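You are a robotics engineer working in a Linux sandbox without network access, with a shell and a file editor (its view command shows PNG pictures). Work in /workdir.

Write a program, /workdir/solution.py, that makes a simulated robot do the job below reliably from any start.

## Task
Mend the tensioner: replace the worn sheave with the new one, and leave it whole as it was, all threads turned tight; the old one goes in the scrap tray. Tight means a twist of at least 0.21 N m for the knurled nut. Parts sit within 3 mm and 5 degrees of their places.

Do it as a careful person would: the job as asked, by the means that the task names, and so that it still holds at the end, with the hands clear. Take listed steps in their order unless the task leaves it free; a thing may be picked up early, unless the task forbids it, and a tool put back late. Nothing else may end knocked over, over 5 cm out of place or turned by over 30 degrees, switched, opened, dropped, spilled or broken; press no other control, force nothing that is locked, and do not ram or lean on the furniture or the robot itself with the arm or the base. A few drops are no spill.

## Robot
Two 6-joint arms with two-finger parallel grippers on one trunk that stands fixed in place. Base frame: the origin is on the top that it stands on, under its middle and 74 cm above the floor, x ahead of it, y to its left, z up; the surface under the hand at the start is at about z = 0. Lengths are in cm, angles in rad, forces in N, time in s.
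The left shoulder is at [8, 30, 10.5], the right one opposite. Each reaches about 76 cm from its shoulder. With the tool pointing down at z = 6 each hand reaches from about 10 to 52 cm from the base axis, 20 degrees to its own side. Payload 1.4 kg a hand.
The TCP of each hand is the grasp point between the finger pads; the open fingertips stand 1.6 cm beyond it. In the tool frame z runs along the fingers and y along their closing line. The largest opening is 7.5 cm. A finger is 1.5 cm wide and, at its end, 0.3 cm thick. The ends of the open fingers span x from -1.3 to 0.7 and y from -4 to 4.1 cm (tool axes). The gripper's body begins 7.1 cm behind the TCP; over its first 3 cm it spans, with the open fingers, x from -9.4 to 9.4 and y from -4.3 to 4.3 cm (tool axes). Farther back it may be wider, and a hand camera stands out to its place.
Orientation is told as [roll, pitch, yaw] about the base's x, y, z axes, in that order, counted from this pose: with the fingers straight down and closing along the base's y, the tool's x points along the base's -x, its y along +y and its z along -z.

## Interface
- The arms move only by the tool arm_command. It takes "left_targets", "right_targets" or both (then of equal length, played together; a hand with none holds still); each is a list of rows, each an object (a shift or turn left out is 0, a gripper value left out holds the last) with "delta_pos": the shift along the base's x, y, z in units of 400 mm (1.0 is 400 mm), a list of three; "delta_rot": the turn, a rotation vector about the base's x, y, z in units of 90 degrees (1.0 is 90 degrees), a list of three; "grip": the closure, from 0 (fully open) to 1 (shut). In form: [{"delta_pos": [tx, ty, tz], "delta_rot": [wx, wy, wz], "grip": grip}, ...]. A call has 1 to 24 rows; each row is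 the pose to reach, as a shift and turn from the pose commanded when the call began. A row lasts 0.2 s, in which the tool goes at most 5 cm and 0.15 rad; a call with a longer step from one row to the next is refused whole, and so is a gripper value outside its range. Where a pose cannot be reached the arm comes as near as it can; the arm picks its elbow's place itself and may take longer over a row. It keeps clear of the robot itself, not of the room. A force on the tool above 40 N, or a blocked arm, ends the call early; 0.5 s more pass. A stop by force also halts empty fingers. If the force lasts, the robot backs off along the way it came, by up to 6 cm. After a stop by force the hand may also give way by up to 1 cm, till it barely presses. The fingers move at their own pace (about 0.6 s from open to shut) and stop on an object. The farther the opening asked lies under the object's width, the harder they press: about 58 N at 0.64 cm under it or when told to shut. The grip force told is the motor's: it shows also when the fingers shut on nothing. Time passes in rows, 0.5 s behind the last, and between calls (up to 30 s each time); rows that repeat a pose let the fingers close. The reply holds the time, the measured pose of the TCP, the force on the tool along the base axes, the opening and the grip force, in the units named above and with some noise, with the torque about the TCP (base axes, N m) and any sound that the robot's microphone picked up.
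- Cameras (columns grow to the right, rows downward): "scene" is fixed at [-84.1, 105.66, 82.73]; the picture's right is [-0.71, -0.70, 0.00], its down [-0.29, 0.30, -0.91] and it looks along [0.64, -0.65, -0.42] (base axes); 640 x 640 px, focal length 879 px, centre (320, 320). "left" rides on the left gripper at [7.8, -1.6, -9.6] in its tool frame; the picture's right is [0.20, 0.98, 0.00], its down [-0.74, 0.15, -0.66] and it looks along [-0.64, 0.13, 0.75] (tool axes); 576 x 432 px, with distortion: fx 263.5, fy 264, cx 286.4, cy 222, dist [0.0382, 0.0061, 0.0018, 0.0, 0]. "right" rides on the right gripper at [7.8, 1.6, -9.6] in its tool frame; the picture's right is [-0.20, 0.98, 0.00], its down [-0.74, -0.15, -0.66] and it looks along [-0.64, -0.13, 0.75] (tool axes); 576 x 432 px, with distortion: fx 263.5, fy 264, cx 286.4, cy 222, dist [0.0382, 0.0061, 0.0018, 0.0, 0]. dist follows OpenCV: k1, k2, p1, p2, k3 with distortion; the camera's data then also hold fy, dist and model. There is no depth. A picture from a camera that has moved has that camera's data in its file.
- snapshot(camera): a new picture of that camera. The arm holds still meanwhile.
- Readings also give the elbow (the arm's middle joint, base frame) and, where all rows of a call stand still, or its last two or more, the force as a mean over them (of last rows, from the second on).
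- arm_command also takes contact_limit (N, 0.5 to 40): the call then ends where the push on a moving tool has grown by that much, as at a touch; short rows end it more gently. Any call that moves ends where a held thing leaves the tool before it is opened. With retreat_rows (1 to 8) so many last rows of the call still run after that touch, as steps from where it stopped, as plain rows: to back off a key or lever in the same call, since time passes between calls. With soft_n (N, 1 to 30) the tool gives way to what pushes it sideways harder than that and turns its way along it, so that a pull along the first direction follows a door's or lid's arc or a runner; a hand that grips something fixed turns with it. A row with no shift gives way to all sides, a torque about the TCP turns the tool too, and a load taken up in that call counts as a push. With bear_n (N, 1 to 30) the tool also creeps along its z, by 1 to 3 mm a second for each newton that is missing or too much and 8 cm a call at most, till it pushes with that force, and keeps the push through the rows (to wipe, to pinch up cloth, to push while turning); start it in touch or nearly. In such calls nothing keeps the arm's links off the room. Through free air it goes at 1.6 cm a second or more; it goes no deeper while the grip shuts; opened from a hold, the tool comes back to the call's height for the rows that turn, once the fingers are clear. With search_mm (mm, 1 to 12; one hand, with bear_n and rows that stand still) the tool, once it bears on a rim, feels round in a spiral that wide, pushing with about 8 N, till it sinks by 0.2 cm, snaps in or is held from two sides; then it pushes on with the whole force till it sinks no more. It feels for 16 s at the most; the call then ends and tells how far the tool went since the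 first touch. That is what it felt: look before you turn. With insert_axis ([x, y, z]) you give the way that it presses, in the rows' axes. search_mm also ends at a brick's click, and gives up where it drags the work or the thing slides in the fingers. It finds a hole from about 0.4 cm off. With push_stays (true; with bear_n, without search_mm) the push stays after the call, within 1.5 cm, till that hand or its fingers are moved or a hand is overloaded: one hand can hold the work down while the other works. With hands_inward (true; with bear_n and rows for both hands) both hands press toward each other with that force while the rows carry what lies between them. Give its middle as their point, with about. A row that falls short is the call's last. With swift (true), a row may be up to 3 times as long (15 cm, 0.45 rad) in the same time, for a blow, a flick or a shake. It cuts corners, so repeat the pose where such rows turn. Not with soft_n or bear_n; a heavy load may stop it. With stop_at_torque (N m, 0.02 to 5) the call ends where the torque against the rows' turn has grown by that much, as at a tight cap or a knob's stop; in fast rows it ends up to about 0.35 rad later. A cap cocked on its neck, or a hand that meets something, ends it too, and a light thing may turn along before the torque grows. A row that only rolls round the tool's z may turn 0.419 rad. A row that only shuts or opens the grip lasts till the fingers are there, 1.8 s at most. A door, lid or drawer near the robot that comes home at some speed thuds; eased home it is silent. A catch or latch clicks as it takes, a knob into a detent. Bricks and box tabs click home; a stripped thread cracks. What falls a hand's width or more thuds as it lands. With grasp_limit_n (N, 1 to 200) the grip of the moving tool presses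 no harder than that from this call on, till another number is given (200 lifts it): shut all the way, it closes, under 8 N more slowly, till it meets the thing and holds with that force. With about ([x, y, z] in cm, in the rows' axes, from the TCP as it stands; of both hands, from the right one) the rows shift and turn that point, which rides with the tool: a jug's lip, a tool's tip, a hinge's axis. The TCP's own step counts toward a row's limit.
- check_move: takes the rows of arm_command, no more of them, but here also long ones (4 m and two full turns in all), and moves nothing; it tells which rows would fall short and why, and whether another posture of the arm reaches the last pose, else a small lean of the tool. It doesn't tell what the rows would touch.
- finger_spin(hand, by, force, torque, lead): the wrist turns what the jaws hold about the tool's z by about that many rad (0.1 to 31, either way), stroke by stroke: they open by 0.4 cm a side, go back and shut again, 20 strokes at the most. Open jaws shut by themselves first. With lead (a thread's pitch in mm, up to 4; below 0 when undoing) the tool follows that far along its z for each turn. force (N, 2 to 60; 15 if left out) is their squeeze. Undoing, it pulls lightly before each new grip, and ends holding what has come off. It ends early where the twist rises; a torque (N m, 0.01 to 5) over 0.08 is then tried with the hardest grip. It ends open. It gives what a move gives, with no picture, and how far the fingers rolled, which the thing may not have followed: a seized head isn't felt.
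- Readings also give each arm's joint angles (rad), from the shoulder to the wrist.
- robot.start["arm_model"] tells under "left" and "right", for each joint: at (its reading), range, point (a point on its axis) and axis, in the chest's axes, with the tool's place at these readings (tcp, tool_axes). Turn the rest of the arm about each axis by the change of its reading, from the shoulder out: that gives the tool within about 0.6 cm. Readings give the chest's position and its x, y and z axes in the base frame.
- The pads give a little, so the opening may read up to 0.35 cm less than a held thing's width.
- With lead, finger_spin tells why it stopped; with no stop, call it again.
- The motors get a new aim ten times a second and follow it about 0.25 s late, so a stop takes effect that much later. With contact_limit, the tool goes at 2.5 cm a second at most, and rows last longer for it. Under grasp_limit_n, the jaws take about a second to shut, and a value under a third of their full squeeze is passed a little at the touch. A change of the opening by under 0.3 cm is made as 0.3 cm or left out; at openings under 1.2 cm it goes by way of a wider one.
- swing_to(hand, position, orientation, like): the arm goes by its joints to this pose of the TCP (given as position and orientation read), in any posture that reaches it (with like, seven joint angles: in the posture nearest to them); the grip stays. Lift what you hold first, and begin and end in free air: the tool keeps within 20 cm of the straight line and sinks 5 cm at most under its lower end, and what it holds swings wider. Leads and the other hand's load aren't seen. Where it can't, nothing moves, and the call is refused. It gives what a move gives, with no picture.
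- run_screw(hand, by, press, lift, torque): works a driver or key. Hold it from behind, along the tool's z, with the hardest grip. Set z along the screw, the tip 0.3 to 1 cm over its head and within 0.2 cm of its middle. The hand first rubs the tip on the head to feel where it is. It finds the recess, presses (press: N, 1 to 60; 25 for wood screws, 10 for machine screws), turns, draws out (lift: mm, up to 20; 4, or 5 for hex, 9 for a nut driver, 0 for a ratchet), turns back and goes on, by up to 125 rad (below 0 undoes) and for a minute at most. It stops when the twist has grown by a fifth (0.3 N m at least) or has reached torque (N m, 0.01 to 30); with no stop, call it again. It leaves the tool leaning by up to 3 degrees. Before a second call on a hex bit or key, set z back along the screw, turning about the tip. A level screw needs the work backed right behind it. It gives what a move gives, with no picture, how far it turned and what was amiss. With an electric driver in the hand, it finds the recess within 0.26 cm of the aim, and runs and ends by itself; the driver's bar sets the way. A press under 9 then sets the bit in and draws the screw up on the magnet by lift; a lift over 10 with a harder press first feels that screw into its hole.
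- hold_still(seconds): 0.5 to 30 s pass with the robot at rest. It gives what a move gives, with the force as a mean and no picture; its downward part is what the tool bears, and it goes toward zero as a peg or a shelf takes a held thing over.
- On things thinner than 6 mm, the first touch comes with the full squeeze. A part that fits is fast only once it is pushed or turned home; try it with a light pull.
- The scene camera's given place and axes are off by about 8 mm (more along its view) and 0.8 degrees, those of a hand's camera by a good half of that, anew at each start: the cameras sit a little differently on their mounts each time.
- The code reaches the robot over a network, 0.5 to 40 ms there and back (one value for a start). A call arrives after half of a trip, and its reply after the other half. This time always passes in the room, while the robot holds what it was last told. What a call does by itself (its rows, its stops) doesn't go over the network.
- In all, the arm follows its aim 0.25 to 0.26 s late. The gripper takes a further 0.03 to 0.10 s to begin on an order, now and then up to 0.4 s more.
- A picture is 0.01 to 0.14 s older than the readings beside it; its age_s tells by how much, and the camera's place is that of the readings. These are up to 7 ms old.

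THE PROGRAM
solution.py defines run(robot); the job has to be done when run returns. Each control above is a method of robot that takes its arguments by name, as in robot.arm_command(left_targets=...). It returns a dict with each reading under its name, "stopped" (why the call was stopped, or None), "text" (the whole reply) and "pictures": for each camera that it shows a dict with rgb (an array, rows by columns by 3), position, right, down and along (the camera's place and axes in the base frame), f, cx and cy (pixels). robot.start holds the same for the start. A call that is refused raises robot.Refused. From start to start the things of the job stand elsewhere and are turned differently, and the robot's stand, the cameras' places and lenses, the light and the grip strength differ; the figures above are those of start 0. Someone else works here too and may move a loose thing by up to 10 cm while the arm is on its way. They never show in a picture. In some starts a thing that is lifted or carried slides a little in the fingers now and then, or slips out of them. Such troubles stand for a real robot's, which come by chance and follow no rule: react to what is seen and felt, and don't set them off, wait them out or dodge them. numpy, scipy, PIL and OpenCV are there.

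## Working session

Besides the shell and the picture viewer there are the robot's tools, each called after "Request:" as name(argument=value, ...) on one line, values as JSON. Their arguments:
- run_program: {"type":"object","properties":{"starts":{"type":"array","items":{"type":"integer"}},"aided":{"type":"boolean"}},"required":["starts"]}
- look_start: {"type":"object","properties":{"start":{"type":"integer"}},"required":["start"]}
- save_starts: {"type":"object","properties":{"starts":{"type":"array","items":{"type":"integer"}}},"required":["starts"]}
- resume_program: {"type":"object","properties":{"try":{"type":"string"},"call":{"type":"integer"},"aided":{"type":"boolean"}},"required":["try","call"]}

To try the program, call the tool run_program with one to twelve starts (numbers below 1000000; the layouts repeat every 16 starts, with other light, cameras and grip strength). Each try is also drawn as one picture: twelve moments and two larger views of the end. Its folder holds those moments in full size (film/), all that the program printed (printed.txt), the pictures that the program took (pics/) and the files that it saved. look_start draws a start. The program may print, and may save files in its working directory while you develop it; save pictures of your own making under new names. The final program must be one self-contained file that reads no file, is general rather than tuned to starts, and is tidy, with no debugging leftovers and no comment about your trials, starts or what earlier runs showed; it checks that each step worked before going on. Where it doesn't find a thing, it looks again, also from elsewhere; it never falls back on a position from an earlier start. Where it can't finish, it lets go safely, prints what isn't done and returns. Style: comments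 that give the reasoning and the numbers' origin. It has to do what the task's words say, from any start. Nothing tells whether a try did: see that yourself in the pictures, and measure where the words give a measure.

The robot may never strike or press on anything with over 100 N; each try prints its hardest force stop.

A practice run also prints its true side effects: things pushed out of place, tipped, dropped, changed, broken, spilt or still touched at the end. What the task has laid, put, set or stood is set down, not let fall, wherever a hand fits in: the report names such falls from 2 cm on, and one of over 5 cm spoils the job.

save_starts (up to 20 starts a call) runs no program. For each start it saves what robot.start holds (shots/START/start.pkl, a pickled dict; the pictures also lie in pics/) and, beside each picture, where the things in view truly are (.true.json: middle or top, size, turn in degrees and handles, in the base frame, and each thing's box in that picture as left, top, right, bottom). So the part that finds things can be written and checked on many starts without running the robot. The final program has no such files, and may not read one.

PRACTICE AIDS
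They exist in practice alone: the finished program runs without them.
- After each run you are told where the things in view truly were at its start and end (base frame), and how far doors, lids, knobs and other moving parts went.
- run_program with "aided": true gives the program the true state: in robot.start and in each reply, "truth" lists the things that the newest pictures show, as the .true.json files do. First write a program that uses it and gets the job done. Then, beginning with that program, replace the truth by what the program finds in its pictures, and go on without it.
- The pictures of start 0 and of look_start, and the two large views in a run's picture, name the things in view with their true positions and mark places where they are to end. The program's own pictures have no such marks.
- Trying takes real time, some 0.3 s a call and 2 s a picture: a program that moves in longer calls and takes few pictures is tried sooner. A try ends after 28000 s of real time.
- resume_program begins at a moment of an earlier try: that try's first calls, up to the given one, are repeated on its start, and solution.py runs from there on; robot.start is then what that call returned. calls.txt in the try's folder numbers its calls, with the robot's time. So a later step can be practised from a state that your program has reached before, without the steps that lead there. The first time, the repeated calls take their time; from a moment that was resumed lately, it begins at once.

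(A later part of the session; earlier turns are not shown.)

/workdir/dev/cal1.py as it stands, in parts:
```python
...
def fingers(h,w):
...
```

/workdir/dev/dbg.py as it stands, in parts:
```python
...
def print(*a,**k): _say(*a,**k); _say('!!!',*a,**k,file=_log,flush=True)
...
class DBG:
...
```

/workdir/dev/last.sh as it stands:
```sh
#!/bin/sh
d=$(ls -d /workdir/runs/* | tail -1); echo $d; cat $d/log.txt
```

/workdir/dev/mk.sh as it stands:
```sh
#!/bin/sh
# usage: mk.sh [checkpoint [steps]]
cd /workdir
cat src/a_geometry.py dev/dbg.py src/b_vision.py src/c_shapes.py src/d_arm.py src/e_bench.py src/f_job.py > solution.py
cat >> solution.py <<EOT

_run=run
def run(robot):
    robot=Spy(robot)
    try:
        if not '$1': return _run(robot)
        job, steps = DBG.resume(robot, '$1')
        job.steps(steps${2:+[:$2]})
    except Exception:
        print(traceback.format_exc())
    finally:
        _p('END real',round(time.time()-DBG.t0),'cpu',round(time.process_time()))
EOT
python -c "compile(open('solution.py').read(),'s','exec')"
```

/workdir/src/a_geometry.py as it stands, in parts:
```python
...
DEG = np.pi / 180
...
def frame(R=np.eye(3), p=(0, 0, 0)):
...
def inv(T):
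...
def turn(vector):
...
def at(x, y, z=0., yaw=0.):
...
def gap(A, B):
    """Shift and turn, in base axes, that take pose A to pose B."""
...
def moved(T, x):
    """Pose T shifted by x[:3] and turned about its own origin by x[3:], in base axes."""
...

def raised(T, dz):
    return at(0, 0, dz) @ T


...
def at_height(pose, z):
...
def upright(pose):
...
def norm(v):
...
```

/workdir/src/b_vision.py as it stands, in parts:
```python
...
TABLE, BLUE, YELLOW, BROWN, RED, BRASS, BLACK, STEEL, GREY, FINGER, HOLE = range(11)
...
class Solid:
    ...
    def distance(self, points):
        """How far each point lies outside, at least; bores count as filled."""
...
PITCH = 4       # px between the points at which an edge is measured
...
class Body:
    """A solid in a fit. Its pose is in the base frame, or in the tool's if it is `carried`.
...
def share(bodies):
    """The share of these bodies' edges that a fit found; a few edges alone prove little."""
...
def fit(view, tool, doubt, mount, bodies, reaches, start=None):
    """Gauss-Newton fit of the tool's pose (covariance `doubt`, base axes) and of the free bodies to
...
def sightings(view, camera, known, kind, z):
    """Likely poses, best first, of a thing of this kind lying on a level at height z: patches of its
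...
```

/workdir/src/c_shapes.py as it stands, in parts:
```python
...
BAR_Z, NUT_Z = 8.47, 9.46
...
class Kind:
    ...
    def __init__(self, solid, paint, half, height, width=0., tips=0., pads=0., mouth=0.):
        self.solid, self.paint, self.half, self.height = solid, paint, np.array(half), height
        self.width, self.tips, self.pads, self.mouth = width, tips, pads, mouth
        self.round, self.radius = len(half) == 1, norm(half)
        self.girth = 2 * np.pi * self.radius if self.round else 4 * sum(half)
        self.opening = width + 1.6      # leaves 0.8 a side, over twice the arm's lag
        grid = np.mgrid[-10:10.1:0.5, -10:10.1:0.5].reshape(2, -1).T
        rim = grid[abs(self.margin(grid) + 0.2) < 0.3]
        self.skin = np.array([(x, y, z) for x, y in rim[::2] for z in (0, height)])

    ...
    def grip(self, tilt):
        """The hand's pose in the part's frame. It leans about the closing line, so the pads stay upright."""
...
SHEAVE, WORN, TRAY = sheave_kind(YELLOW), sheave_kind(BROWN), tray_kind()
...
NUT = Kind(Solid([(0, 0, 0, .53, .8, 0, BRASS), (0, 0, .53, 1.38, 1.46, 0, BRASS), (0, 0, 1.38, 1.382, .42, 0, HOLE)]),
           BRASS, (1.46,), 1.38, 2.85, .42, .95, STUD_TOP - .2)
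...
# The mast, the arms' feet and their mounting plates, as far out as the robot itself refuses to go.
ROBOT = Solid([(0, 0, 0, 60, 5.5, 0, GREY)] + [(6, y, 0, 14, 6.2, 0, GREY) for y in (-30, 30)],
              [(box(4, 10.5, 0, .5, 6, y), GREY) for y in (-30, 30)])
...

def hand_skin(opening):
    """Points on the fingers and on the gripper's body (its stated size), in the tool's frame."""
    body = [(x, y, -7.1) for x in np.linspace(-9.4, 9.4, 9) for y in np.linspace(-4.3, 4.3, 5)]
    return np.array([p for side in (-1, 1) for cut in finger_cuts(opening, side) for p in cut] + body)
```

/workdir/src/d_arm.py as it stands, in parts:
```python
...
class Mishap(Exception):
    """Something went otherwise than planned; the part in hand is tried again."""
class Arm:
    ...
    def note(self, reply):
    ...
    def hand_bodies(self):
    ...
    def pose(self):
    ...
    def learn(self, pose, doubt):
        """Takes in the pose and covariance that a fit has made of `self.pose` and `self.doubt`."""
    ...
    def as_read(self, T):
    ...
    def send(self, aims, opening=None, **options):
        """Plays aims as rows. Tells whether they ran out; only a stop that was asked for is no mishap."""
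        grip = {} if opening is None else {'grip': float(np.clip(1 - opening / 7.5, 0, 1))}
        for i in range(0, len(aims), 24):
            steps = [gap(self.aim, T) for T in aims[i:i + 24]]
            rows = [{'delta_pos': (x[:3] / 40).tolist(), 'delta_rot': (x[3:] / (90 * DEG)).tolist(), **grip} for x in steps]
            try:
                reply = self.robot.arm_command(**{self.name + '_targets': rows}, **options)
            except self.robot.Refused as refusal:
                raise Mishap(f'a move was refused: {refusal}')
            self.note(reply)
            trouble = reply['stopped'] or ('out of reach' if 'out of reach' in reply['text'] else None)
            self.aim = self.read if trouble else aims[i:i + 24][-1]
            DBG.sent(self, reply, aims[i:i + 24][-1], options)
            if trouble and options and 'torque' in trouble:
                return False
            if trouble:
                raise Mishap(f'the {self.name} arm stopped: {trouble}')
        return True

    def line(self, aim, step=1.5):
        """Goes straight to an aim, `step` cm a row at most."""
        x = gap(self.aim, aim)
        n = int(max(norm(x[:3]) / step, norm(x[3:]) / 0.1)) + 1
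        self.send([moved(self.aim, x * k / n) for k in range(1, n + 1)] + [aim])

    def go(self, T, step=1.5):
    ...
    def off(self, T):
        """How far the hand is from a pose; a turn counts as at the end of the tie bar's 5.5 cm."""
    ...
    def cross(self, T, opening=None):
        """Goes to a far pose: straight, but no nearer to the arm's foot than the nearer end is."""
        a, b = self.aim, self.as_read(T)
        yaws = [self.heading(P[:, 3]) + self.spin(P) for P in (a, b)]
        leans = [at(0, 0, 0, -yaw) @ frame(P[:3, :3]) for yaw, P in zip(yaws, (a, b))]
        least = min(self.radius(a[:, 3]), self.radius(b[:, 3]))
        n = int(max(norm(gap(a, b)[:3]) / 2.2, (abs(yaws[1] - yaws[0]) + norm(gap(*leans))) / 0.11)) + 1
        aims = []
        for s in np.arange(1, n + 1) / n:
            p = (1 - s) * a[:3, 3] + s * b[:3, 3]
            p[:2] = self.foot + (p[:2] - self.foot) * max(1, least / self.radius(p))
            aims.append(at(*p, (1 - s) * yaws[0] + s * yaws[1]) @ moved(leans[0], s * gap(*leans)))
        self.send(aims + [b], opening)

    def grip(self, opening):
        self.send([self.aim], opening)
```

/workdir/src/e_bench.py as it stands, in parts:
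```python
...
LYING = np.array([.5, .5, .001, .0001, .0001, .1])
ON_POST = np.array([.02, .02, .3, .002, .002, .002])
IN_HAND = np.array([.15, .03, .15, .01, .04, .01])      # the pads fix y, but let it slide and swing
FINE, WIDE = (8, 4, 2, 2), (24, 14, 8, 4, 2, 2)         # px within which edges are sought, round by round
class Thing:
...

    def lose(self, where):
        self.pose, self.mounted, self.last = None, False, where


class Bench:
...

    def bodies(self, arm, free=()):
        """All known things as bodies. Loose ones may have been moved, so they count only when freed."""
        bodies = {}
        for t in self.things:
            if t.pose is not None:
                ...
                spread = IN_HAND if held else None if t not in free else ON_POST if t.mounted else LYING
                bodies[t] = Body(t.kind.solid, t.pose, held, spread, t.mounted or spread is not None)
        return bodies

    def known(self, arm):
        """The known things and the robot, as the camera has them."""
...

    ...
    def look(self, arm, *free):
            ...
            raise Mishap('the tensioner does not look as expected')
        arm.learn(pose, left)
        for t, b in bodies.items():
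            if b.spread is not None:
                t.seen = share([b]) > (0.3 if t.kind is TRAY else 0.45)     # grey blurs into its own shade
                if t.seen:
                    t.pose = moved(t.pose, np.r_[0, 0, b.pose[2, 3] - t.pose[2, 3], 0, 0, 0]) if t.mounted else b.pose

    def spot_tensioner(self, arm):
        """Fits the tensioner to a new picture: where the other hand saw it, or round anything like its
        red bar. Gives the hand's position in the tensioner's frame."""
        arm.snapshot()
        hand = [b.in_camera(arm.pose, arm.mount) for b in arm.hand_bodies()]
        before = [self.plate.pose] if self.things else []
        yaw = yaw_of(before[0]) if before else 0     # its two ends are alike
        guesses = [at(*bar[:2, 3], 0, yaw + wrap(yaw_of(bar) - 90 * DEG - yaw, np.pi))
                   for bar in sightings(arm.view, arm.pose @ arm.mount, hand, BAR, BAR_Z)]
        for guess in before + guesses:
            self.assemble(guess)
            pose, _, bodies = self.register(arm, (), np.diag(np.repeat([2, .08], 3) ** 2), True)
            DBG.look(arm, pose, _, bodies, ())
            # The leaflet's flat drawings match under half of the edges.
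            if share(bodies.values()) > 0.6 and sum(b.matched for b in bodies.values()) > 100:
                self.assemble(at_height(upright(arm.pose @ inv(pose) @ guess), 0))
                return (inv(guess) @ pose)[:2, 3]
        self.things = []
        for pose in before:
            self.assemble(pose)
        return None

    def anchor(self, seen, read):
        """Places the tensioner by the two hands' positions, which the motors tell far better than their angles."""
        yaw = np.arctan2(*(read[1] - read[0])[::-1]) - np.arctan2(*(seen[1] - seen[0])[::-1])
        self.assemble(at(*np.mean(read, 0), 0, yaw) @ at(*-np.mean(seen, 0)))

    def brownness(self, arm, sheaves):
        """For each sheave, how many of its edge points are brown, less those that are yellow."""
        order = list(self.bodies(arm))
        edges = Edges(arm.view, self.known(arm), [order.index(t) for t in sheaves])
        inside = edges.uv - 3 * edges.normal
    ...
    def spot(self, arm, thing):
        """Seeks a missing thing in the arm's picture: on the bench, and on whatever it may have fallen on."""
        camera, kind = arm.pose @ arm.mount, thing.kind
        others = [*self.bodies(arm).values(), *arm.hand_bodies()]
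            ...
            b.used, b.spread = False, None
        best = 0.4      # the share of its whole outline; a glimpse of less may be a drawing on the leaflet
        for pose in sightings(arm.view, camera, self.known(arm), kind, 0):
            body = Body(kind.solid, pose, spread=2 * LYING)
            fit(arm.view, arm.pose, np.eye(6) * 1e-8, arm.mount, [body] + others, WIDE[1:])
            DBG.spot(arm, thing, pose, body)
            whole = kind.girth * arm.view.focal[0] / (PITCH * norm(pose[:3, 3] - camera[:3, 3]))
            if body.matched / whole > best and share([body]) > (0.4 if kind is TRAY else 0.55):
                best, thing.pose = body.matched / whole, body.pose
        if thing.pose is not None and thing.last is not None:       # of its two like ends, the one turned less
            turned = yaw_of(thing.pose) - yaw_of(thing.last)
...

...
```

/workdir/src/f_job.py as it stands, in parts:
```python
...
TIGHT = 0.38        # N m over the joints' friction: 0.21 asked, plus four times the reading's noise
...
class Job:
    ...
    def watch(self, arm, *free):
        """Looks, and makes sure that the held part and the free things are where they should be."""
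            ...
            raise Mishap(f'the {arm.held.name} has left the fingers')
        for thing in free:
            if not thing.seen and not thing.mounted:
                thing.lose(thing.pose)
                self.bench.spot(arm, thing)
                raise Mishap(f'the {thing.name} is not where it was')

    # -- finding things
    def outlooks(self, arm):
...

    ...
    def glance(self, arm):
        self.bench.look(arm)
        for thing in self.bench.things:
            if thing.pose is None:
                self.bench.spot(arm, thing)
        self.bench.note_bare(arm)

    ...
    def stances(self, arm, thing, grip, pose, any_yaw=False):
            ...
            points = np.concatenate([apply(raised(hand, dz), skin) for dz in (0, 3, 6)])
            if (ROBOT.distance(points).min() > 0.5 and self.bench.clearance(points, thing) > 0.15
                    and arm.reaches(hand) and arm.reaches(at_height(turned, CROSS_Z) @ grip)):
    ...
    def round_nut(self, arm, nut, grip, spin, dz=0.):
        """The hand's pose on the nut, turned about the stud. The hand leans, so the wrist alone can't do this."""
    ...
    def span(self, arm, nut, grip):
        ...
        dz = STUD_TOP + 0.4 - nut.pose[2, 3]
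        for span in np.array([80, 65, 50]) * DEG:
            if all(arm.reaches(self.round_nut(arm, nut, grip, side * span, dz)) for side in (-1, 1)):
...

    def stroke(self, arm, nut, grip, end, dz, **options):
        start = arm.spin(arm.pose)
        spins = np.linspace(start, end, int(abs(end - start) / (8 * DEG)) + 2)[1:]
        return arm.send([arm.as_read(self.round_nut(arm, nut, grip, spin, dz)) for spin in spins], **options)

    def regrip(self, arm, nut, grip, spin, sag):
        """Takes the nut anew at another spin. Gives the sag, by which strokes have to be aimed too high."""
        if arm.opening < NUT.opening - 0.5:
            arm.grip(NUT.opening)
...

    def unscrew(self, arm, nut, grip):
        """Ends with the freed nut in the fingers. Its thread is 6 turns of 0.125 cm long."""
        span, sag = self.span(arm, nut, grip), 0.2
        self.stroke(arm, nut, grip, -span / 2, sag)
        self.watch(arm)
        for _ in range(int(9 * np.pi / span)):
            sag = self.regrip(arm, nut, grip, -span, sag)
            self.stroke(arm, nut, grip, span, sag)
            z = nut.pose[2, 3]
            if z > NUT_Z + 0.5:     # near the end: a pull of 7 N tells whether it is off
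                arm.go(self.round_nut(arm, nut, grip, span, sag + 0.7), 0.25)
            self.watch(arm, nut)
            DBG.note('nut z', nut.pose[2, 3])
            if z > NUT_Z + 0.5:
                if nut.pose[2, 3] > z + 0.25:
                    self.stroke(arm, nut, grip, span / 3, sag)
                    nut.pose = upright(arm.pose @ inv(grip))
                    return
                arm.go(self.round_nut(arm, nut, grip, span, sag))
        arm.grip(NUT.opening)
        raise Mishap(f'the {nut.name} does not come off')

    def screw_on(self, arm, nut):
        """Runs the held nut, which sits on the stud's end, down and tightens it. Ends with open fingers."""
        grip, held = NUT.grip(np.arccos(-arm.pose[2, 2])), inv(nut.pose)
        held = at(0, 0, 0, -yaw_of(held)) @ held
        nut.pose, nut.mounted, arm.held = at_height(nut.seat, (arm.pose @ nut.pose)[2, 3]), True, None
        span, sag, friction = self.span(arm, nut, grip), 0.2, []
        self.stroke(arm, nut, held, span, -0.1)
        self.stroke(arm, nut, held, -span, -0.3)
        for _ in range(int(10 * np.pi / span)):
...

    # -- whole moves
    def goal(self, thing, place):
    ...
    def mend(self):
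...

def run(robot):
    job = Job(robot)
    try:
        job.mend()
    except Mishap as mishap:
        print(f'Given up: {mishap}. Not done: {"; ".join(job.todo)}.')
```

Request:
run_program(starts=[0], aided=true)

```text
start 0: the program ran to its end; ended at 14 s after 126 calls; force stops 0; side effects: none; picture: runs/028_start0/film.png
truly, at the start (base frame, cm): sheave middle [25.5, 10.5, 3.0], turned -90.0 degrees; sheave middle [25.5, -0.5, 3.0], turned -90.0 degrees; sheave middle [25.5, 10.5, 6.3], turned -90.0 degrees; shaft spacer middle [25.5, 10.5, 8.0], turned -90.0 degrees; sheave middle [23.2, 32.9, 1.2], turned 83.0 degrees; shaft spacer middle [25.5, -0.5, 8.0], turned -90.0 degrees; tie bar middle [25.5, 5.0, 9.0], turned -90.0 degrees; knurled nut middle [25.5, 10.5, 10.2], turned -90.0 degrees; knurled nut middle [25.5, -0.5, 10.2], turned -90.0 degrees; worn sheave middle [25.5, -0.5, 6.3], turned -90.0 degrees; scrap top [21.2, -21.8, 0.4], turned -73.0 degrees; scrap tray middle [21.2, -21.8, 1.6], turned -73.0 degrees; repair clipboard middle [58.0, -43.0, 0.6], turned -99.0 degrees; tensioner leaflet middle [53.3, 1.0, 13.3], turned -78.0 degrees
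truly, at the end (base frame, cm): sheave middle [25.5, 10.5, 3.0], turned -90.0 degrees; sheave middle [25.5, -0.5, 3.0], turned -90.0 degrees; sheave middle [25.5, 10.5, 6.3], turned -90.0 degrees; sheave middle [23.2, 32.9, 1.2], turned 83.0 degrees; shaft spacer middle [25.5, -0.5, 8.0], turned -90.0 degrees; tie bar middle [25.5, 5.0, 9.0], turned -90.0 degrees; knurled nut middle [25.5, 10.5, 10.2], turned -90.0 degrees; knurled nut middle [25.5, -0.5, 10.2], turned -90.0 degrees; worn sheave middle [25.5, -0.5, 6.3], turned -90.0 degrees; scrap top [21.2, -21.8, 0.4], turned -73.0 degrees; scrap tray middle [21.2, -21.8, 1.6], turned -73.0 degrees; repair clipboard middle [58.0, -43.0, 0.6], turned -99.0 degrees; tensioner leaflet middle [53.3, 1.0, 13.3], turned -78.0 degrees
```

```bash
cd /workdir && sh dev/last.sh | grep -v '^   \[' | sed "s/the arm would meet the robot's body/body/" | cut -c1-60 | pr -3 -t -w 170
```

```text
/workdir/runs/028_start0				 -40 0 20 -90 body r 12.0 model 1.4			  -70 5 8 -90 every row is in reach
0 0 0 -90 body r 11.7 model 0.5				 -40 0 20 -45 body r 12.5 model -1.6			  -70 5 8 -45 every row is in reach
0 0 0 -45 body r 11.9 model -2.0			 -40 0 20 0 body r 20.8 model 2.8			  -70 5 8 0 every row is in reach
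0 0 0 0 body r 16.5 model 0.8				 -40 0 20 45 body r 12.6 model -1.5			  -70 5 8 45 every row is in reach
0 0 0 45 body r 10.2 model -3.3				 -40 0 20 90 body r 12.0 model 1.4			  -70 5 8 90 every row is in reach
0 0 0 90 body r 11.8 model 0.6				 -40 5 0 -90 body r 10.9 model -0.3			  -70 5 20 -90 every row is in reach
0 0 8 -90 body r 12.0 model 1.0				 -40 5 0 -45 body r 9.9 model 0.4			  -70 5 20 -45 every row is in reach
0 0 8 -45 body r 13.0 model -1.2			 -40 5 0 0 body r 13.0 model 1.1			  -70 5 20 0 every row is in reach
0 0 8 0 body r 18.4 model 1.6				 -40 5 0 45 body r 9.9 model 0.4			  -70 5 20 45 every row is in reach
0 0 8 45 body r 11.3 model -2.5				 -40 5 0 90 body r 10.9 model -0.3			  -70 5 20 90 every row is in reach
0 0 8 90 body r 12.0 model 1.0				 -40 5 8 -90 body r 11.0 model 0.0			  -85 0 0 -90 body r 21.0 model -1.4
0 0 20 -90 body r 12.0 model 1.4			 -40 5 8 -45 body r 10.5 model -0.2			  -85 0 0 -45 body r 20.2 model -2.2
0 0 20 -45 body r 12.6 model -1.6			 -40 5 8 0 body r 15.4 model -0.2			  -85 0 0 0 body r 19.5 model -1.2
0 0 20 0 body r 21.0 model 3.0				 -40 5 8 45 body r 10.5 model -0.2			  -85 0 0 45 every row is in reach
0 0 20 45 body r 12.6 model -1.5			 -40 5 8 90 body r 11.0 model 0.0			  -85 0 0 90 body r 23.8 model -4.0
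0 0 20 90 body r 11.8 model 1.2				 -40 5 20 -90 body r 10.9 model 0.4			  -85 0 8 -90 body r 21.8 model -2.2
0 5 0 -90 body r 10.7 model -0.4			 -40 5 20 -45 body r 11.6 model -1.6			  -85 0 8 -45 body r 23.0 model -2.9
0 5 0 -45 body r 9.9 model 0.4				 -40 5 20 0 body r 18.7 model 0.7			  -85 0 8 0 body r 24.7 model -1.5
0 5 0 0 body r 13.1 model 1.1				 -40 5 20 45 body r 11.4 model -1.6			  -85 0 8 45 body r 26.6 model -1.7
0 5 0 45 body r 9.9 model 0.3				 -40 5 20 90 body r 10.9 model 0.4			  -85 0 8 90 body r 24.1 model -4.5
0 5 0 90 body r 10.8 model -0.4				 -70 0 0 -90 every row is in reach			  -85 0 20 -90 every row is in reach
0 5 8 -90 body r 10.8 model -0.2			 -70 0 0 -45 every row is in reach			  -85 0 20 -45 body r 26.2 model -3.0
0 5 8 -45 body r 10.7 model -0.2			 -70 0 0 0 every row is in reach			  -85 0 20 0 row 2 body 4.1 model 0.7
0 5 8 0 body r 15.4 model -0.2				 -70 0 0 45 every row is in reach			  -85 0 20 45 body r 25.4 model -1.7
0 5 8 45 body r 10.5 model -0.2				 -70 0 0 90 every row is in reach			  -85 0 20 90 body r 25.2 model -4.5
0 5 8 90 body r 11.0 model -0.0				 -70 0 8 -90 every row is in reach			  -85 5 0 -90 body r 22.6 model -3.0
0 5 20 -90 body r 10.8 model 0.3			 -70 0 8 -45 every row is in reach			  -85 5 0 -45 body r 23.1 model -4.2
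0 5 20 -45 body r 11.6 model -1.6			 -70 0 8 0 every row is in reach			  -85 5 0 0 every row is in reach
0 5 20 0 body r 18.9 model 0.9				 -70 0 8 45 every row is in reach			  -85 5 0 45 every row is in reach
0 5 20 45 body r 11.4 model -1.6			 -70 0 8 90 every row is in reach			  -85 5 0 90 body r 25.9 model -4.3
0 5 20 90 body r 10.8 model 0.3				 -70 0 20 -90 every row is in reach			  -85 5 8 -90 every row is in reach
-40 0 0 -90 body r 12.6 model 1.4			 -70 0 20 -45 every row is in reach			  -85 5 8 -45 body r 24.8 model -4.1
-40 0 0 -45 body r 11.8 model -2.0			 -70 0 20 0 row 2 body 4.4 model 1.0			  -85 5 8 0 every row is in reach
-40 0 0 0 body r 16.3 model 0.6				 -70 0 20 45 every row is in reach			  -85 5 8 45 every row is in reach
-40 0 0 45 body r 10.2 model -3.3			 -70 0 20 90 body r 22.1 model -1.4			  -85 5 8 90 body r 23.7 model -4.1
-40 0 0 90 body r 12.0 model 0.8			 -70 5 0 -90 every row is in reach			  -85 5 20 -90 every row is in reach
-40 0 8 -90 body r 12.0 model 1.0			 -70 5 0 -45 every row is in reach			  -85 5 20 -45 every row is in reach
-40 0 8 -45 body r 13.0 model -1.2			 -70 5 0 0 every row is in reach			  -85 5 20 0 every row is in reach
-40 0 8 0 body r 18.2 model 1.5				 -70 5 0 45 every row is in reach			  -85 5 20 45 every row is in reach
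-40 0 8 45 body r 11.3 model -2.5			 -70 5 0 90 every row is in reach			  -85 5 20 90 body r 24.5 model -4.4
-40 0 8 90 body r 12.2 model 1.2
```

```bash
cd /workdir && python - <<'EOF'
def sub(p,old,new):
    s=open(p).read(); assert s.count(old)==1,(p,old,s.count(old)); open(p,'w').write(s.replace(old,new))
def between(p,a,b,new):
    s=open(p).read(); i=s.index(a); j=s.index(b,i); open(p,'w').write(s[:i]+new+s[j:])
c='src/c_shapes.py'
sub(c,'[(6, y, 0, 14, 6.2, 0, GREY)','[(6, y, 0, 17, 6.2, 0, GREY)')
between(c,'def hand_skin','    return np.array([p for side','''def hand_skin(opening):
    """Points on the fingers, on the gripper's body (its stated size) and on the camera's housing, in the tool's frame."""
    body = [(x, y, -7.1) for x in np.linspace(-9.4, 9.4, 9) for y in np.linspace(-4.3, 4.3, 5)]
    body += [(11.2, y, -9.6) for y in (-1.6, 1.6)]
''')
d='src/d_arm.py'
sub(d,'''        for i in range(0, len(aims), 24):
''','''        aims = [T for a, b in zip([self.aim] + aims, aims) for T in between(a, b, 4.5, 0.145)]     # a row's limits
        for i in range(0, len(aims), 24):
''')
between(d,'        x = gap(self.aim, aim)\n','    def go(','''        self.send(between(self.aim, aim, step, 0.1) + [aim])

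''')
sub(d,'''        self.send(aims + [b], opening)
''','''        self.send(aims + [b], opening)
        # In free air the lag should vanish. What stays of it is sag, or a stop that has shifted the robot's aim.
        self.aim = moved(self.aim, gap(self.aim, self.read) / 2)
''')
sub('src/a_geometry.py','def raised(','''def between(A, B, shift, angle):
    """Poses from after A up to B, no farther apart than a shift and an angle."""
    x = gap(A, B)
    n = int(max(norm(x[:3]) / shift, norm(x[3:]) / angle)) + 1
    return [moved(A, x * k / n) for k in range(1, n + 1)]


def raised(''')
e='src/e_bench.py'
sub(e,'''                bodies[t] = Body(t.kind.solid, t.pose, held, spread, t.mounted or spread is not None)''',
'''                bodies[t] = t.body(t.pose, held, spread, t.mounted or spread is not None)''')
sub(e,'''    def lose(self''','''    def body(self, pose, held, spread, used=True):
        if spread is not None and self.kind.round:      # a fit can't tell how a round thing is turned
            spread = np.r_[spread[:5], 1e-5]
        return Body(self.kind.solid, pose, held, spread, used)

    def lose(self''')
sub(e,'body = Body(kind.solid, pose, spread=2 * LYING)','body = thing.body(pose, False, 2 * LYING)')
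f='src/f_job.py'
sub(f,'ROBOT.distance(points).min() > 0.5','ROBOT.distance(points).min() > 0.7')
between(f,'    def unscrew','    def screw_on','''    def unscrew(self, arm, nut, grip):
        """Ends with the freed nut in the fingers. Its thread is 6 turns of 0.125 cm long."""
        span, sag = self.span(arm, nut, grip), 0.2
        self.stroke(arm, nut, grip, -span / 2, sag)
        self.watch(arm)
        for _ in range(int(9 * np.pi / span)):
            sag = self.regrip(arm, nut, grip, -span, sag)
            if nut.pose[2, 3] < NUT_Z + 0.5:
                self.stroke(arm, nut, grip, span, sag)
            else:
                # A nut that is pressed jams at the thread's end, so the last turns lift a little.
                # Then a pull of 9 N tells whether it is off.
                z = arm.pose[2, 3]
                self.stroke(arm, nut, grip, span, sag + 0.2, stop_at_torque=0.3)
                spin = arm.spin(arm.pose)
                arm.go(self.round_nut(arm, nut, grip, spin, sag + 0.9), 0.25)
                if arm.pose[2, 3] > z + 0.4:
                    nut.pose = upright(arm.pose @ inv(grip))
                    return
                arm.go(self.round_nut(arm, nut, grip, spin, sag))
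            self.watch(arm, nut)
            DBG.note('nut z', nut.pose[2, 3])
        arm.grip(NUT.opening)
        raise Mishap(f'the {nut.name} does not come off')

''')
sub(f,'''        self.stroke(arm, nut, held, span, -0.1)
''','')
EOF
grep -n "def screw_on" -A24 src/f_job.py; sh dev/mk.sh 025_start0/ck_437.pkl
```

```text
339:    def screw_on(self, arm, nut):
340-        """Runs the held nut, which sits on the stud's end, down and tightens it. Ends with open fingers."""
341-        grip, held = NUT.grip(np.arccos(-arm.pose[2, 2])), inv(nut.pose)
342-        held = at(0, 0, 0, -yaw_of(held)) @ held
343-        nut.pose, nut.mounted, arm.held = at_height(nut.seat, (arm.pose @ nut.pose)[2, 3]), True, None
344-        span, sag, friction = self.span(arm, nut, grip), 0.2, []
345-        self.stroke(arm, nut, held, -span, -0.3)
346-        for _ in range(int(10 * np.pi / span)):
347-            self.watch(arm, nut)
348-            DBG.note('nut z', nut.pose[2, 3], arm.torque)
349-            sag = self.regrip(arm, nut, grip, span, sag)
350-            press = 0.45 if nut.pose[2, 3] > NUT_Z + 0.55 else 0.1      # till the thread has surely caught
351-            if self.stroke(arm, nut, grip, -span, sag - press, stop_at_torque=0.15):
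352-                friction.append(abs(arm.torque))
353-                continue
354-            self.watch(arm, nut)
355-            if nut.pose[2, 3] < NUT_Z + 0.15 and self.tighten(arm, nut, grip, sag, np.median(friction or [0.1])):
356-                arm.go(self.round_nut(arm, nut, grip, arm.spin(arm.pose), sag))
357-                arm.grip(NUT.opening)
358-                return
359-        arm.grip(NUT.opening)
360-        raise Mishap(f'the {nut.name} does not run down')
361-
362-    def tighten(self, arm, nut, grip, sag, friction):
363-        """The twist grows by 0.08 N m in 3 degrees, and the fingers would slip at 0.75."""
```

Request:
resume_program(try="025_start0", call=437, aided=true)

```text
start 0: the program ran to its end; ended at 1134 s after 234 calls; force stops 0; side effects: none; picture: runs/029_start0/film.png
truly, at the start (base frame, cm): sheave middle [25.5, 10.5, 3.0], turned -90.0 degrees; sheave middle [25.5, -0.5, 3.0], turned -90.0 degrees; sheave middle [25.5, 10.5, 6.3], turned -90.0 degrees; shaft spacer middle [25.5, 10.5, 8.0], turned -90.0 degrees; sheave middle [23.2, 32.9, 1.2], turned 83.0 degrees; shaft spacer middle [25.5, -0.5, 8.0], turned -90.0 degrees; tie bar middle [25.5, 5.0, 9.0], turned -90.0 degrees; knurled nut middle [25.5, 10.5, 10.2], turned -90.0 degrees; knurled nut middle [25.5, -0.5, 10.2], turned -90.0 degrees; worn sheave middle [25.5, -0.5, 6.3], turned -90.0 degrees; scrap top [21.2, -21.8, 0.4], turned -73.0 degrees; scrap tray middle [21.2, -21.8, 1.6], turned -73.0 degrees; repair clipboard middle [58.0, -43.0, 0.6], turned -99.0 degrees; tensioner leaflet middle [53.3, 1.0, 13.3], turned -78.0 degrees
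truly, at the end (base frame, cm): sheave middle [25.5, 10.5, 3.0], turned -90.0 degrees; sheave middle [25.5, -0.5, 3.0], turned -90.0 degrees; sheave middle [25.5, 10.5, 6.3], turned -90.0 degrees; shaft spacer middle [25.5, 10.5, 8.0], turned -90.0 degrees; sheave middle [25.5, -0.5, 6.3], turned 16.0 degrees; shaft spacer middle [25.5, -0.5, 8.0], turned -127.0 degrees; tie bar middle [25.5, 5.1, 9.0], turned -90.0 degrees; knurled nut middle [25.5, 10.5, 10.2], turned -136.0 degrees; knurled nut middle [25.5, -0.5, 10.2], turned -147.0 degrees; worn sheave middle [21.4, -21.8, 1.6], turned -119.0 degrees; scrap top [21.2, -21.8, 0.4], turned -73.0 degrees; scrap tray middle [21.2, -21.8, 1.6], turned -73.0 degrees; repair clipboard middle [58.0, -43.0, 0.6], turned -99.0 degrees
```

```bash
cd /workdir && sh dev/last.sh | grep -E 'STEP|!!!|missed|END|nut z|twist|stopped' | cut -c1-190
```

```text
STEP left nut on the tensioner call 437 real 39 cpu 0
       missed by [ 0.24 -0.1  -0.   -0.01 -0.01 -0.01]
       nut z 10.200137952438089 0.14
       nut z 10.136001439480541 0.1
       nut z 10.087602825260172 0.13
       nut z 10.020310602007129 0.08
       nut z 9.974752084803221 0.11
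       nut z 9.907337986341936 0.1
       nut z 9.862564065323891 0.13
       nut z 9.807476456314511 0.12
       nut z 9.76051548239146 0.08
       nut z 9.698583597182115 -0.01
       nut z 9.65026625774735 0.06
       nut z 9.576081509121057 0.06
       nut z 9.548903990207473 0.1
       nut z 9.48183606328459 0.11
   [545] t=892.4 l pos [25.54 10.4  11.46] spin 34 lag [-0.29 -0.38  0.03] [  4.3  -1.6 114.2] F [ 0.3  0.7 -0.4] w 2.69 57.8 {'stop_at_torque': 0.15} stopped in row 7 (left hand): the torqu
       twist 0.19 0.1
       twist 0.27 0.1
       twist 0.33 0.1
       twist 0.41 0.1
       twist 0.5 0.1
STEP right nut on the tensioner call 557 real 146 cpu 5
       nut z 10.20658588132521 0.1
       nut z 10.147475533588686 0.09
       nut z 10.081902177398746 0.13
       nut z 10.056003377555122 0.07
       nut z 9.978504378026397 0.12
       nut z 9.961760132955481 0.09
       nut z 9.880755174161793 0.06
       nut z 9.840485214203513 0.06
       nut z 9.770272585971414 0.08
       nut z 9.728907219751882 0.05
       nut z 9.651982671529353 0.12
       nut z 9.620165587831375 0.06
       nut z 9.5549891916441 0.13
       nut z 9.512822994899743 0.11
   [655] t=1115.2 r pos [25.84 -1.16 11.44] spin 36 lag [-0.33 -0.8   0.11] [  0.1   4.8 115.7] F [0.1 0.5 0.1] w 2.88 58.1 {'stop_at_torque': 0.15} stopped in row 7 (right hand): the torque
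       twist 0.03 0.09
       twist -0.04 0.09
       twist 0.11 0.09
       twist 0.23 0.09
       twist 0.25 0.09
       twist 0.3 0.09
       twist 0.55 0.09
       twist 0.45 0.09
END real 255 cpu 9
```

```bash
cd /workdir && cat > dev/ed.py <<'EOF'
def sub(p,old,new):
    p='/workdir/src/'+p; s=open(p).read(); assert s.count(old)==1,(p,old,s.count(old)); open(p,'w').write(s.replace(old,new))
def between(p,a,b,new):
    p='/workdir/src/'+p; s=open(p).read(); i=s.index(a); j=s.index(b,i); open(p,'w').write(s[:i]+new+s[j:])
A,B,C,D,E,F='a_geometry.py b_vision.py c_shapes.py d_arm.py e_bench.py f_job.py'.split()
EOF
python - <<'EOF'
exec(open('/workdir/dev/ed.py').read())
between(E,'    def bodies(self, arm','    def known(','''    def bodies(self, arm, gauged=()):
        """All known things as bodies. Loose ones may have been moved, and `gauged` ones may sit at another height."""
        return {t: t.body(t.pose, t is arm.held, IN_HAND if t is arm.held else LYING if not t.mounted
                          else ON_POST if t in gauged else None)
                for t in self.things if t.pose is not None}

''')
sub(E,'''    def body(self, pose, held, spread, used=True):''','''    def body(self, pose, held, spread):''')
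sub(E,'Body(self.kind.solid, pose, held, spread, used)','Body(self.kind.solid, pose, held, spread)')
sub(E,'''        arm.learn(pose, left)
        for t, b in bodies.items():
            if b.spread is not None:
                t.seen = share([b]) > (0.3 if t.kind is TRAY else 0.45)     # grey blurs into its own shade
                if t.seen:
                    t.pose = moved(t.pose, np.r_[0, 0, b.pose[2, 3] - t.pose[2, 3], 0, 0, 0]) if t.mounted else b.pose
''','''        arm.learn(pose, left)
        for t, b in bodies.items():
            t.seen = share([b]) > t.kind.proof
            if t.mounted:
                t.pose = at_height(t.pose, b.pose[2, 3]) if t.seen else t.pose
            elif t is arm.held:
                self.follow(arm, t, b)
            elif b.expected > 0.4 * self.whole(arm, t.kind, t.pose):
                if t.seen:
                    t.pose = b.pose
                else:
                    t.lose(t.pose)
        for t in self.things:
            if t.pose is None:
                self.spot(arm, t)

    def whole(self, arm, kind, pose):
        """About how many edge points a thing would show if nothing hid it."""
        return kind.girth * arm.view.focal[0] / (PITCH * norm(pose[:3, 3] - (arm.pose @ arm.mount)[:3, 3]))

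    def fit_alone(self, arm, thing, pose, spread):
        """Fits one thing from a rough pose, with the hand and all else fixed."""
        body = thing.body(pose, thing is arm.held, spread)
        others = [Body(b.solid, b.pose, b.carried, used=False) for t, b in self.bodies(arm).items() if t is not thing]
        fit(arm.view, arm.pose, np.eye(6) * 1e-8, arm.mount, [body] + others + arm.hand_bodies(), WIDE[1:])
        DBG.spot(arm, thing, pose, body)
        return body

    def follow(self, arm, thing, body):
        """Updates the held part. If it fits badly, it may have slid or swung farther than a fine fit follows."""
        if share([body]) < 0.65:
            starts = [at(x, 0, z) @ thing.pose @ frame(turn([0, swing, 0]))
                      for x, z, swing in product((-.4, .4), (0, .6), (-.2, .2))]
            body = max([body] + [self.fit_alone(arm, thing, pose, 4 * IN_HAND) for pose in starts], key=lambda b: b.matched)
        thing.seen = share([body]) > thing.kind.proof
        if thing.seen:
            thing.pose = body.pose
''')
between(E,'        camera, kind = arm.pose @ arm.mount, thing.kind','        if thing.pose is not None and thing.last','''        best = 0.4      # the share of its whole outline; a glimpse of less may be a drawing on the leaflet
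        for pose in sightings(arm.view, arm.pose @ arm.mount, self.known(arm), thing.kind, 0):
            body = self.fit_alone(arm, thing, pose, 2 * LYING)
            found = body.matched / self.whole(arm, thing.kind, pose)
            if found > best and share([body]) > thing.kind.proof + 0.1:
                best, thing.pose = found, body.pose
''')
sub(C,'''        self.girth =''','''        self.proof = 0.3 if paint == GREY else 0.45      # the share of edges that shows it; grey blurs into its shade
        self.girth =''')
between(F,'        for thing in free:\n            if not thing.seen','    # -- finding things','''        for thing in free:
            if not thing.seen and not thing.mounted:
                raise Mishap(f'the {thing.name} is not where it was')

''')
sub(F,'''        for thing in self.bench.things:
            if thing.pose is None:
                self.bench.spot(arm, thing)
''','')
# strokes
between(F,'    def stroke(','    def regrip(','''    def stroke(self, arm, nut, grip, end, dz, **options):
        """Turns the hand about the stud: swiftly, unless it is to stop at a torque."""
        start, step = arm.spin(arm.pose), (8 if options else 16) * DEG
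        spins = np.linspace(start, end, int(abs(end - start) / step) + 2)[1:]
        aims = [arm.as_read(self.round_nut(arm, nut, grip, spin, dz)) for spin in spins]
        return arm.send(aims + aims[-1:], **options or {'swift': True})

''')
sub(F,'np.array([80, 65, 50])','np.array([92, 80, 65, 50])')
sub(D,'''between(a, b, 4.5, 0.145)]     # a row's limits''','''between(a, b, 4.5, angle)]''')
sub(D,'''        aims = [T for a, b in zip''','''        angle = 0.4 if 'swift' in options else 0.145        # just under what a row may turn
        aims = [T for a, b in zip''')
sub(D,"if trouble and options and 'torque' in trouble:","if trouble and 'stop_at_torque' in options and 'torque' in trouble:")
between(F,'        span, sag, friction = self.span','    # -- whole moves','''        span, sag, friction = self.span(arm, nut, grip), 0.2, []
        self.stroke(arm, nut, held, -span, -0.3, stop_at_torque=0.3)
        for _ in range(int(10 * np.pi / span)):
            self.watch(arm, nut)
            DBG.note('nut z', nut.pose[2, 3], arm.torque)
            sag = self.regrip(arm, nut, grip, span, sag)
            left = nut.pose[2, 3] - NUT_Z
            press = 0.45 if left > 0.55 else 0.1        # till the thread has surely caught
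            if self.stroke(arm, nut, grip, -span, sag - press, **{'stop_at_torque': 0.15} if left < 0.2 else {}):
                friction.append(abs(arm.torque))
                continue
            self.watch(arm, nut)
            if nut.pose[2, 3] < NUT_Z + 0.15 and self.tighten(arm, nut, grip, sag, np.median(friction or [0.1])):
                arm.go(self.round_nut(arm, nut, grip, arm.spin(arm.pose), sag))
                arm.grip(NUT.opening)
                return
        arm.grip(NUT.opening)
        raise Mishap(f'the {nut.name} does not run down')

    def tighten(self, arm, nut, grip, sag, friction):
        """The twist grows by 0.08 N m in 3 degrees, and the fingers would slip at 0.75."""
        self.regrip(arm, nut, grip, 20 * DEG, sag)
        twists = [0]
        for spin in np.arange(17, -20, -3) * DEG:
            arm.send([arm.as_read(self.round_nut(arm, nut, grip, spin, sag))] * 2)
            twists.append(arm.torque - friction)
            DBG.note('twist', arm.torque, friction)
            if np.mean(twists[-2:]) > TIGHT:
                return True
        return np.mean(twists[-5:]) > 0.28      # weak fingers slip sooner; five readings leave less doubt

''')
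between(F,'def run(robot)','        print(f\'Given up','''def run(robot):
    job = Job(robot)
    try:
        job.mend()
    except Mishap as mishap:
''')
EOF
cat > dev/sum.sh <<'EOF'
#!/bin/sh
# usage: sum.sh runnumber : one line per event
for d in /workdir/runs/$1_*; do echo "== $(basename $d) grip $(grep -o ' w [23]\.[0-9]* [0-9.]*' $d/log.txt | awk '$3>20{print $3; exit}') $(grep END $d/log.txt)"; grep -E 'STEP|!!!|missed by|twist' $d/log.txt | awk '/^STEP/{s=$0; sub(/STEP /,"",s); sub(/ real.*/,"",s); next} /twist/{t=t" "$2; f=$3; next} {if(s){print "  @"s; s=""}; print "     "substr($0,1,170)} END{print "  twists"t" f="f}'; done
EOF
sh dev/mk.sh
```

```text
(no output)
```

Request:
run_program(starts=[2,7,8], aided=true)

```text
start 2: the program ran to its end; ended at 540 s after 386 calls; force stops 0; side effects: none; picture: runs/030_start2/film.png
truly, at the start (base frame, cm): sheave middle [30.5, 0.5, 3.0], turned -90.0 degrees; sheave middle [30.5, -10.5, 3.0], turned -90.0 degrees; sheave middle [30.5, 0.5, 6.3], turned -90.0 degrees; sheave middle [9.3, 12.9, 1.2], turned -123.0 degrees; tie bar middle [30.5, -5.0, 9.0], turned -90.0 degrees; knurled nut middle [30.5, 0.5, 10.2], turned -90.0 degrees; knurled nut middle [30.5, -10.5, 10.2], turned -90.0 degrees; worn sheave middle [30.5, -10.5, 6.3], turned -90.0 degrees; scrap top [22.5, -33.6, 0.4], turned -107.0 degrees; scrap tray middle [22.5, -33.6, 1.6], turned -107.0 degrees; sheave grease tin middle [68.0, 40.0, 3.8], turned -131.0 degrees; tensioner leaflet middle [63.3, 7.9, 13.3], turned -90.0 degrees; repair clipboard middle [63.0, -53.0, 0.6], turned -99.0 degrees
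truly, at the end (base frame, cm): sheave middle [30.5, 0.5, 3.0], turned -90.0 degrees; sheave middle [30.5, -10.5, 3.0], turned -90.0 degrees; sheave middle [30.5, 0.5, 6.3], turned -90.0 degrees; shaft spacer middle [30.5, 0.5, 8.0], turned -90.0 degrees; sheave middle [30.5, -10.5, 6.3], turned 158.0 degrees; shaft spacer middle [30.5, -10.5, 8.0], turned -79.0 degrees; tie bar middle [15.7, -11.4, 0.5], turned -120.0 degrees; knurled nut middle [22.0, 12.3, 0.7], turned -162.0 degrees; knurled nut middle [19.4, -17.6, 0.7], turned -132.0 degrees; worn sheave middle [22.8, -33.7, 1.6], turned -111.0 degrees; scrap tray middle [22.5, -33.6, 1.6], turned -107.0 degrees; tensioner leaflet middle [63.3, 7.9, 13.3], turned -90.0 degrees; sheave grease tin middle [68.0, 40.0, 3.8], turned -131.0 degrees
Trying again: the right arm stopped: out of reach.
Trying again: the right arm stopped: out of reach.
Trying again: the right arm stopped: out of reach.
Trying again: the right arm stopped: out of reach.
Trying again: the right arm stopped: out of reach.
Trying again: the right arm stopped: out of reach.
Trying again: the right arm stopped: out of reach.
Trying again: the right arm stopped: out of reach.
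Given up: the tie bar could not be put on the tensioner. Not done: put the tie bar on the tensioner; put the left nut on the tensioner; put the right nut on the tensioner.

start 7: the program ran to its end; ended at 92 s after 60 calls; force stops 0; side effects: none; picture: runs/030_start7/film.png
truly, at the start (base frame, cm): sheave middle [30.5, 15.5, 3.0], turned -90.0 degrees; sheave middle [30.5, 4.5, 3.0], turned -90.0 degrees; sheave middle [30.5, 15.5, 6.3], turned -90.0 degrees; sheave middle [28.9, 33.1, 1.2], turned 111.0 degrees; shaft spacer middle [30.5, 4.5, 8.0], turned -90.0 degrees; tie bar middle [30.5, 10.0, 9.0], turned -90.0 degrees; knurled nut middle [30.5, 15.5, 10.2], turned -90.0 degrees; knurled nut middle [30.5, 4.5, 10.2], turned -90.0 degrees; worn sheave middle [30.5, 4.5, 6.3], turned -90.0 degrees; scrap top [27.6, -11.7, 0.4], turned -102.0 degrees; tensioner leaflet middle [53.6, 21.3, 13.3], turned -100.0 degrees; scrap tray middle [27.6, -11.7, 1.6], turned -102.0 degrees; repair clipboard middle [63.0, -38.0, 0.6], turned -99.0 degrees; sheave grease tin middle [68.0, 55.0, 3.8], turned -131.0 degrees
truly, at the end (base frame, cm): sheave middle [30.5, 15.5, 3.0], turned -90.0 degrees; sheave middle [30.5, 4.5, 3.0], turned -90.0 degrees; sheave middle [30.5, 15.5, 6.3], turned -90.0 degrees; shaft spacer middle [30.5, 15.5, 8.0], turned -90.0 degrees; sheave middle [28.9, 33.1, 1.2], turned 111.0 degrees; shaft spacer middle [30.5, 4.5, 8.0], turned -90.0 degrees; tie bar middle [30.5, 10.0, 9.0], turned -90.0 degrees; knurled nut middle [30.5, 15.5, 10.2], turned -90.0 degrees; knurled nut middle [30.5, 4.5, 10.2], turned -90.0 degrees; worn sheave middle [30.5, 4.5, 6.3], turned -90.0 degrees; scrap top [27.6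, -11.7, 0.4], turned -102.0 degrees; scrap tray middle [27.6, -11.7, 1.6], turned -102.0 degrees; tensioner leaflet middle [53.6, 21.3, 13.3], turned -100.0 degrees; repair clipboard middle [63.0, -38.0, 0.6], turned -99.0 degrees
Given up: the scrap tray is nowhere to be seen. Not done: find the tensioner; mend it.

start 8: the program ran to its end; ended at 523 s after 388 calls; force stops 0; side effects: sb spacer3 is still touched; picture: runs/030_start8/film.png
truly, at the start (base frame, cm): sheave middle [30.5, -4.5, 3.0], turned -90.0 degrees; sheave middle [30.5, -15.5, 3.0], turned -90.0 degrees; sheave middle [30.5, -4.5, 6.3], turned -90.0 degrees; sheave middle [13.3, 10.5, 1.2], turned -22.0 degrees; tie bar middle [30.5, -10.0, 9.0], turned -90.0 degrees; knurled nut middle [30.5, -4.5, 10.2], turned -90.0 degrees; knurled nut middle [30.5, -15.5, 10.2], turned -90.0 degrees; worn sheave middle [30.5, -15.5, 6.3], turned -90.0 degrees; scrap top [22.8, -36.3, 0.4], turned -81.0 degrees; scrap tray middle [22.8, -36.3, 1.6], turned -81.0 degrees; tensioner leaflet middle [60.0, -14.9, 13.3], turned -102.0 degrees; sheave grease tin middle [68.0, 35.0, 3.8], turned -131.0 degrees; repair clipboard middle [63.0, -58.0, 0.6], turned -99.0 degrees
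truly, at the end (base frame, cm): sheave middle [30.5, -4.5, 3.0], turned -90.0 degrees; sheave middle [30.5, -15.5, 3.0], turned -90.0 degrees; sheave middle [30.5, -4.5, 6.3], turned -90.0 degrees; shaft spacer middle [30.5, -4.5, 8.0], turned -90.0 degrees; sheave middle [30.5, -15.5, 6.3], turned -83.0 degrees; shaft spacer middle [30.5, -15.5, 11.5], turned -83.0 degrees; tie bar middle [11.9, -11.6, 0.5], turned -79.0 degrees; knurled nut middle [19.7, -13.9, 0.7], turned -154.0 degrees; knurled nut middle [17.7, -21.8, 0.7], turned -110.0 degrees; worn sheave middle [22.9, -36.3, 1.6], turned -105.0 degrees; scrap top [22.8, -36.3, 0.4], turned -81.0 degrees; scrap tray middle [22.8, -36.3, 1.6], turned -81.0 degrees; tensioner leaflet middle [60.0, -14.9, 13.3], turned -102.0 degrees; sheave grease tin middle [68.0, 35.0, 3.8], turned -131.0 degrees
Trying again: the right upper spacer sticks on its post.
Trying again: the right arm stopped: out of reach.
Trying again: the right arm stopped: out of reach.
Trying again: the right arm stopped: out of reach.
Trying again: the right arm stopped: out of reach.
Trying again: the right arm stopped: out of reach.
Trying again: the right arm stopped: out of reach.
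Trying again: the right arm stopped: out of reach.
Given up: the right upper spacer could not be put on the tensioner. Not done: put the right upper spacer on the tensioner; put the tie bar on the tensioner; put the left nut on the tensioner; put the right nut on the tensioner.
```

```bash
cd /workdir && sh dev/sum.sh 030
```

```text
== 030_start2 grip 55.6 END real 336 cpu 28
  @right upper spacer on the tensioner call 334
            missed by [ 0.65  0.35 -0.   -0.14  0.21  0.  ]
            missed by [ 0.25  0.12 -0.    0.    0.01  0.01]
  @tie bar on the tensioner call 378
     !!! Trying again: the right arm stopped: out of reach.
     !!! Trying again: the right arm stopped: out of reach.
     !!! Trying again: the right arm stopped: out of reach.
     !!! Trying again: the right arm stopped: out of reach.
     !!! Trying again: the right arm stopped: out of reach.
     !!! Trying again: the right arm stopped: out of reach.
     !!! Trying again: the right arm stopped: out of reach.
     !!! Trying again: the right arm stopped: out of reach.
     !!! Given up: the tie bar could not be put on the tensioner. Not done: put the tie bar on the tensioner; put the left nut on the tensioner; put the right nut on the tensi
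  twists f=
== 030_start7 grip  END real 61 cpu 15
     !!! Given up: the scrap tray is nowhere to be seen. Not done: find the tensioner; mend it.
  twists f=
== 030_start8 grip 54.5 END real 339 cpu 29
  @right upper spacer on the tensioner call 330
            missed by [ 0.59  0.19 -0.   -0.14  0.25  0.  ]
     !!! Trying again: the right upper spacer sticks on its post.
     !!! Trying again: the right arm stopped: out of reach.
     !!! Trying again: the right arm stopped: out of reach.
     !!! Trying again: the right arm stopped: out of reach.
     !!! Trying again: the right arm stopped: out of reach.
     !!! Trying again: the right arm stopped: out of reach.
     !!! Trying again: the right arm stopped: out of reach.
     !!! Trying again: the right arm stopped: out of reach.
     !!! Given up: the right upper spacer could not be put on the tensioner. Not done: put the right upper spacer on the tensioner; put the tie bar on the tensioner; put the l
  twists f=
```

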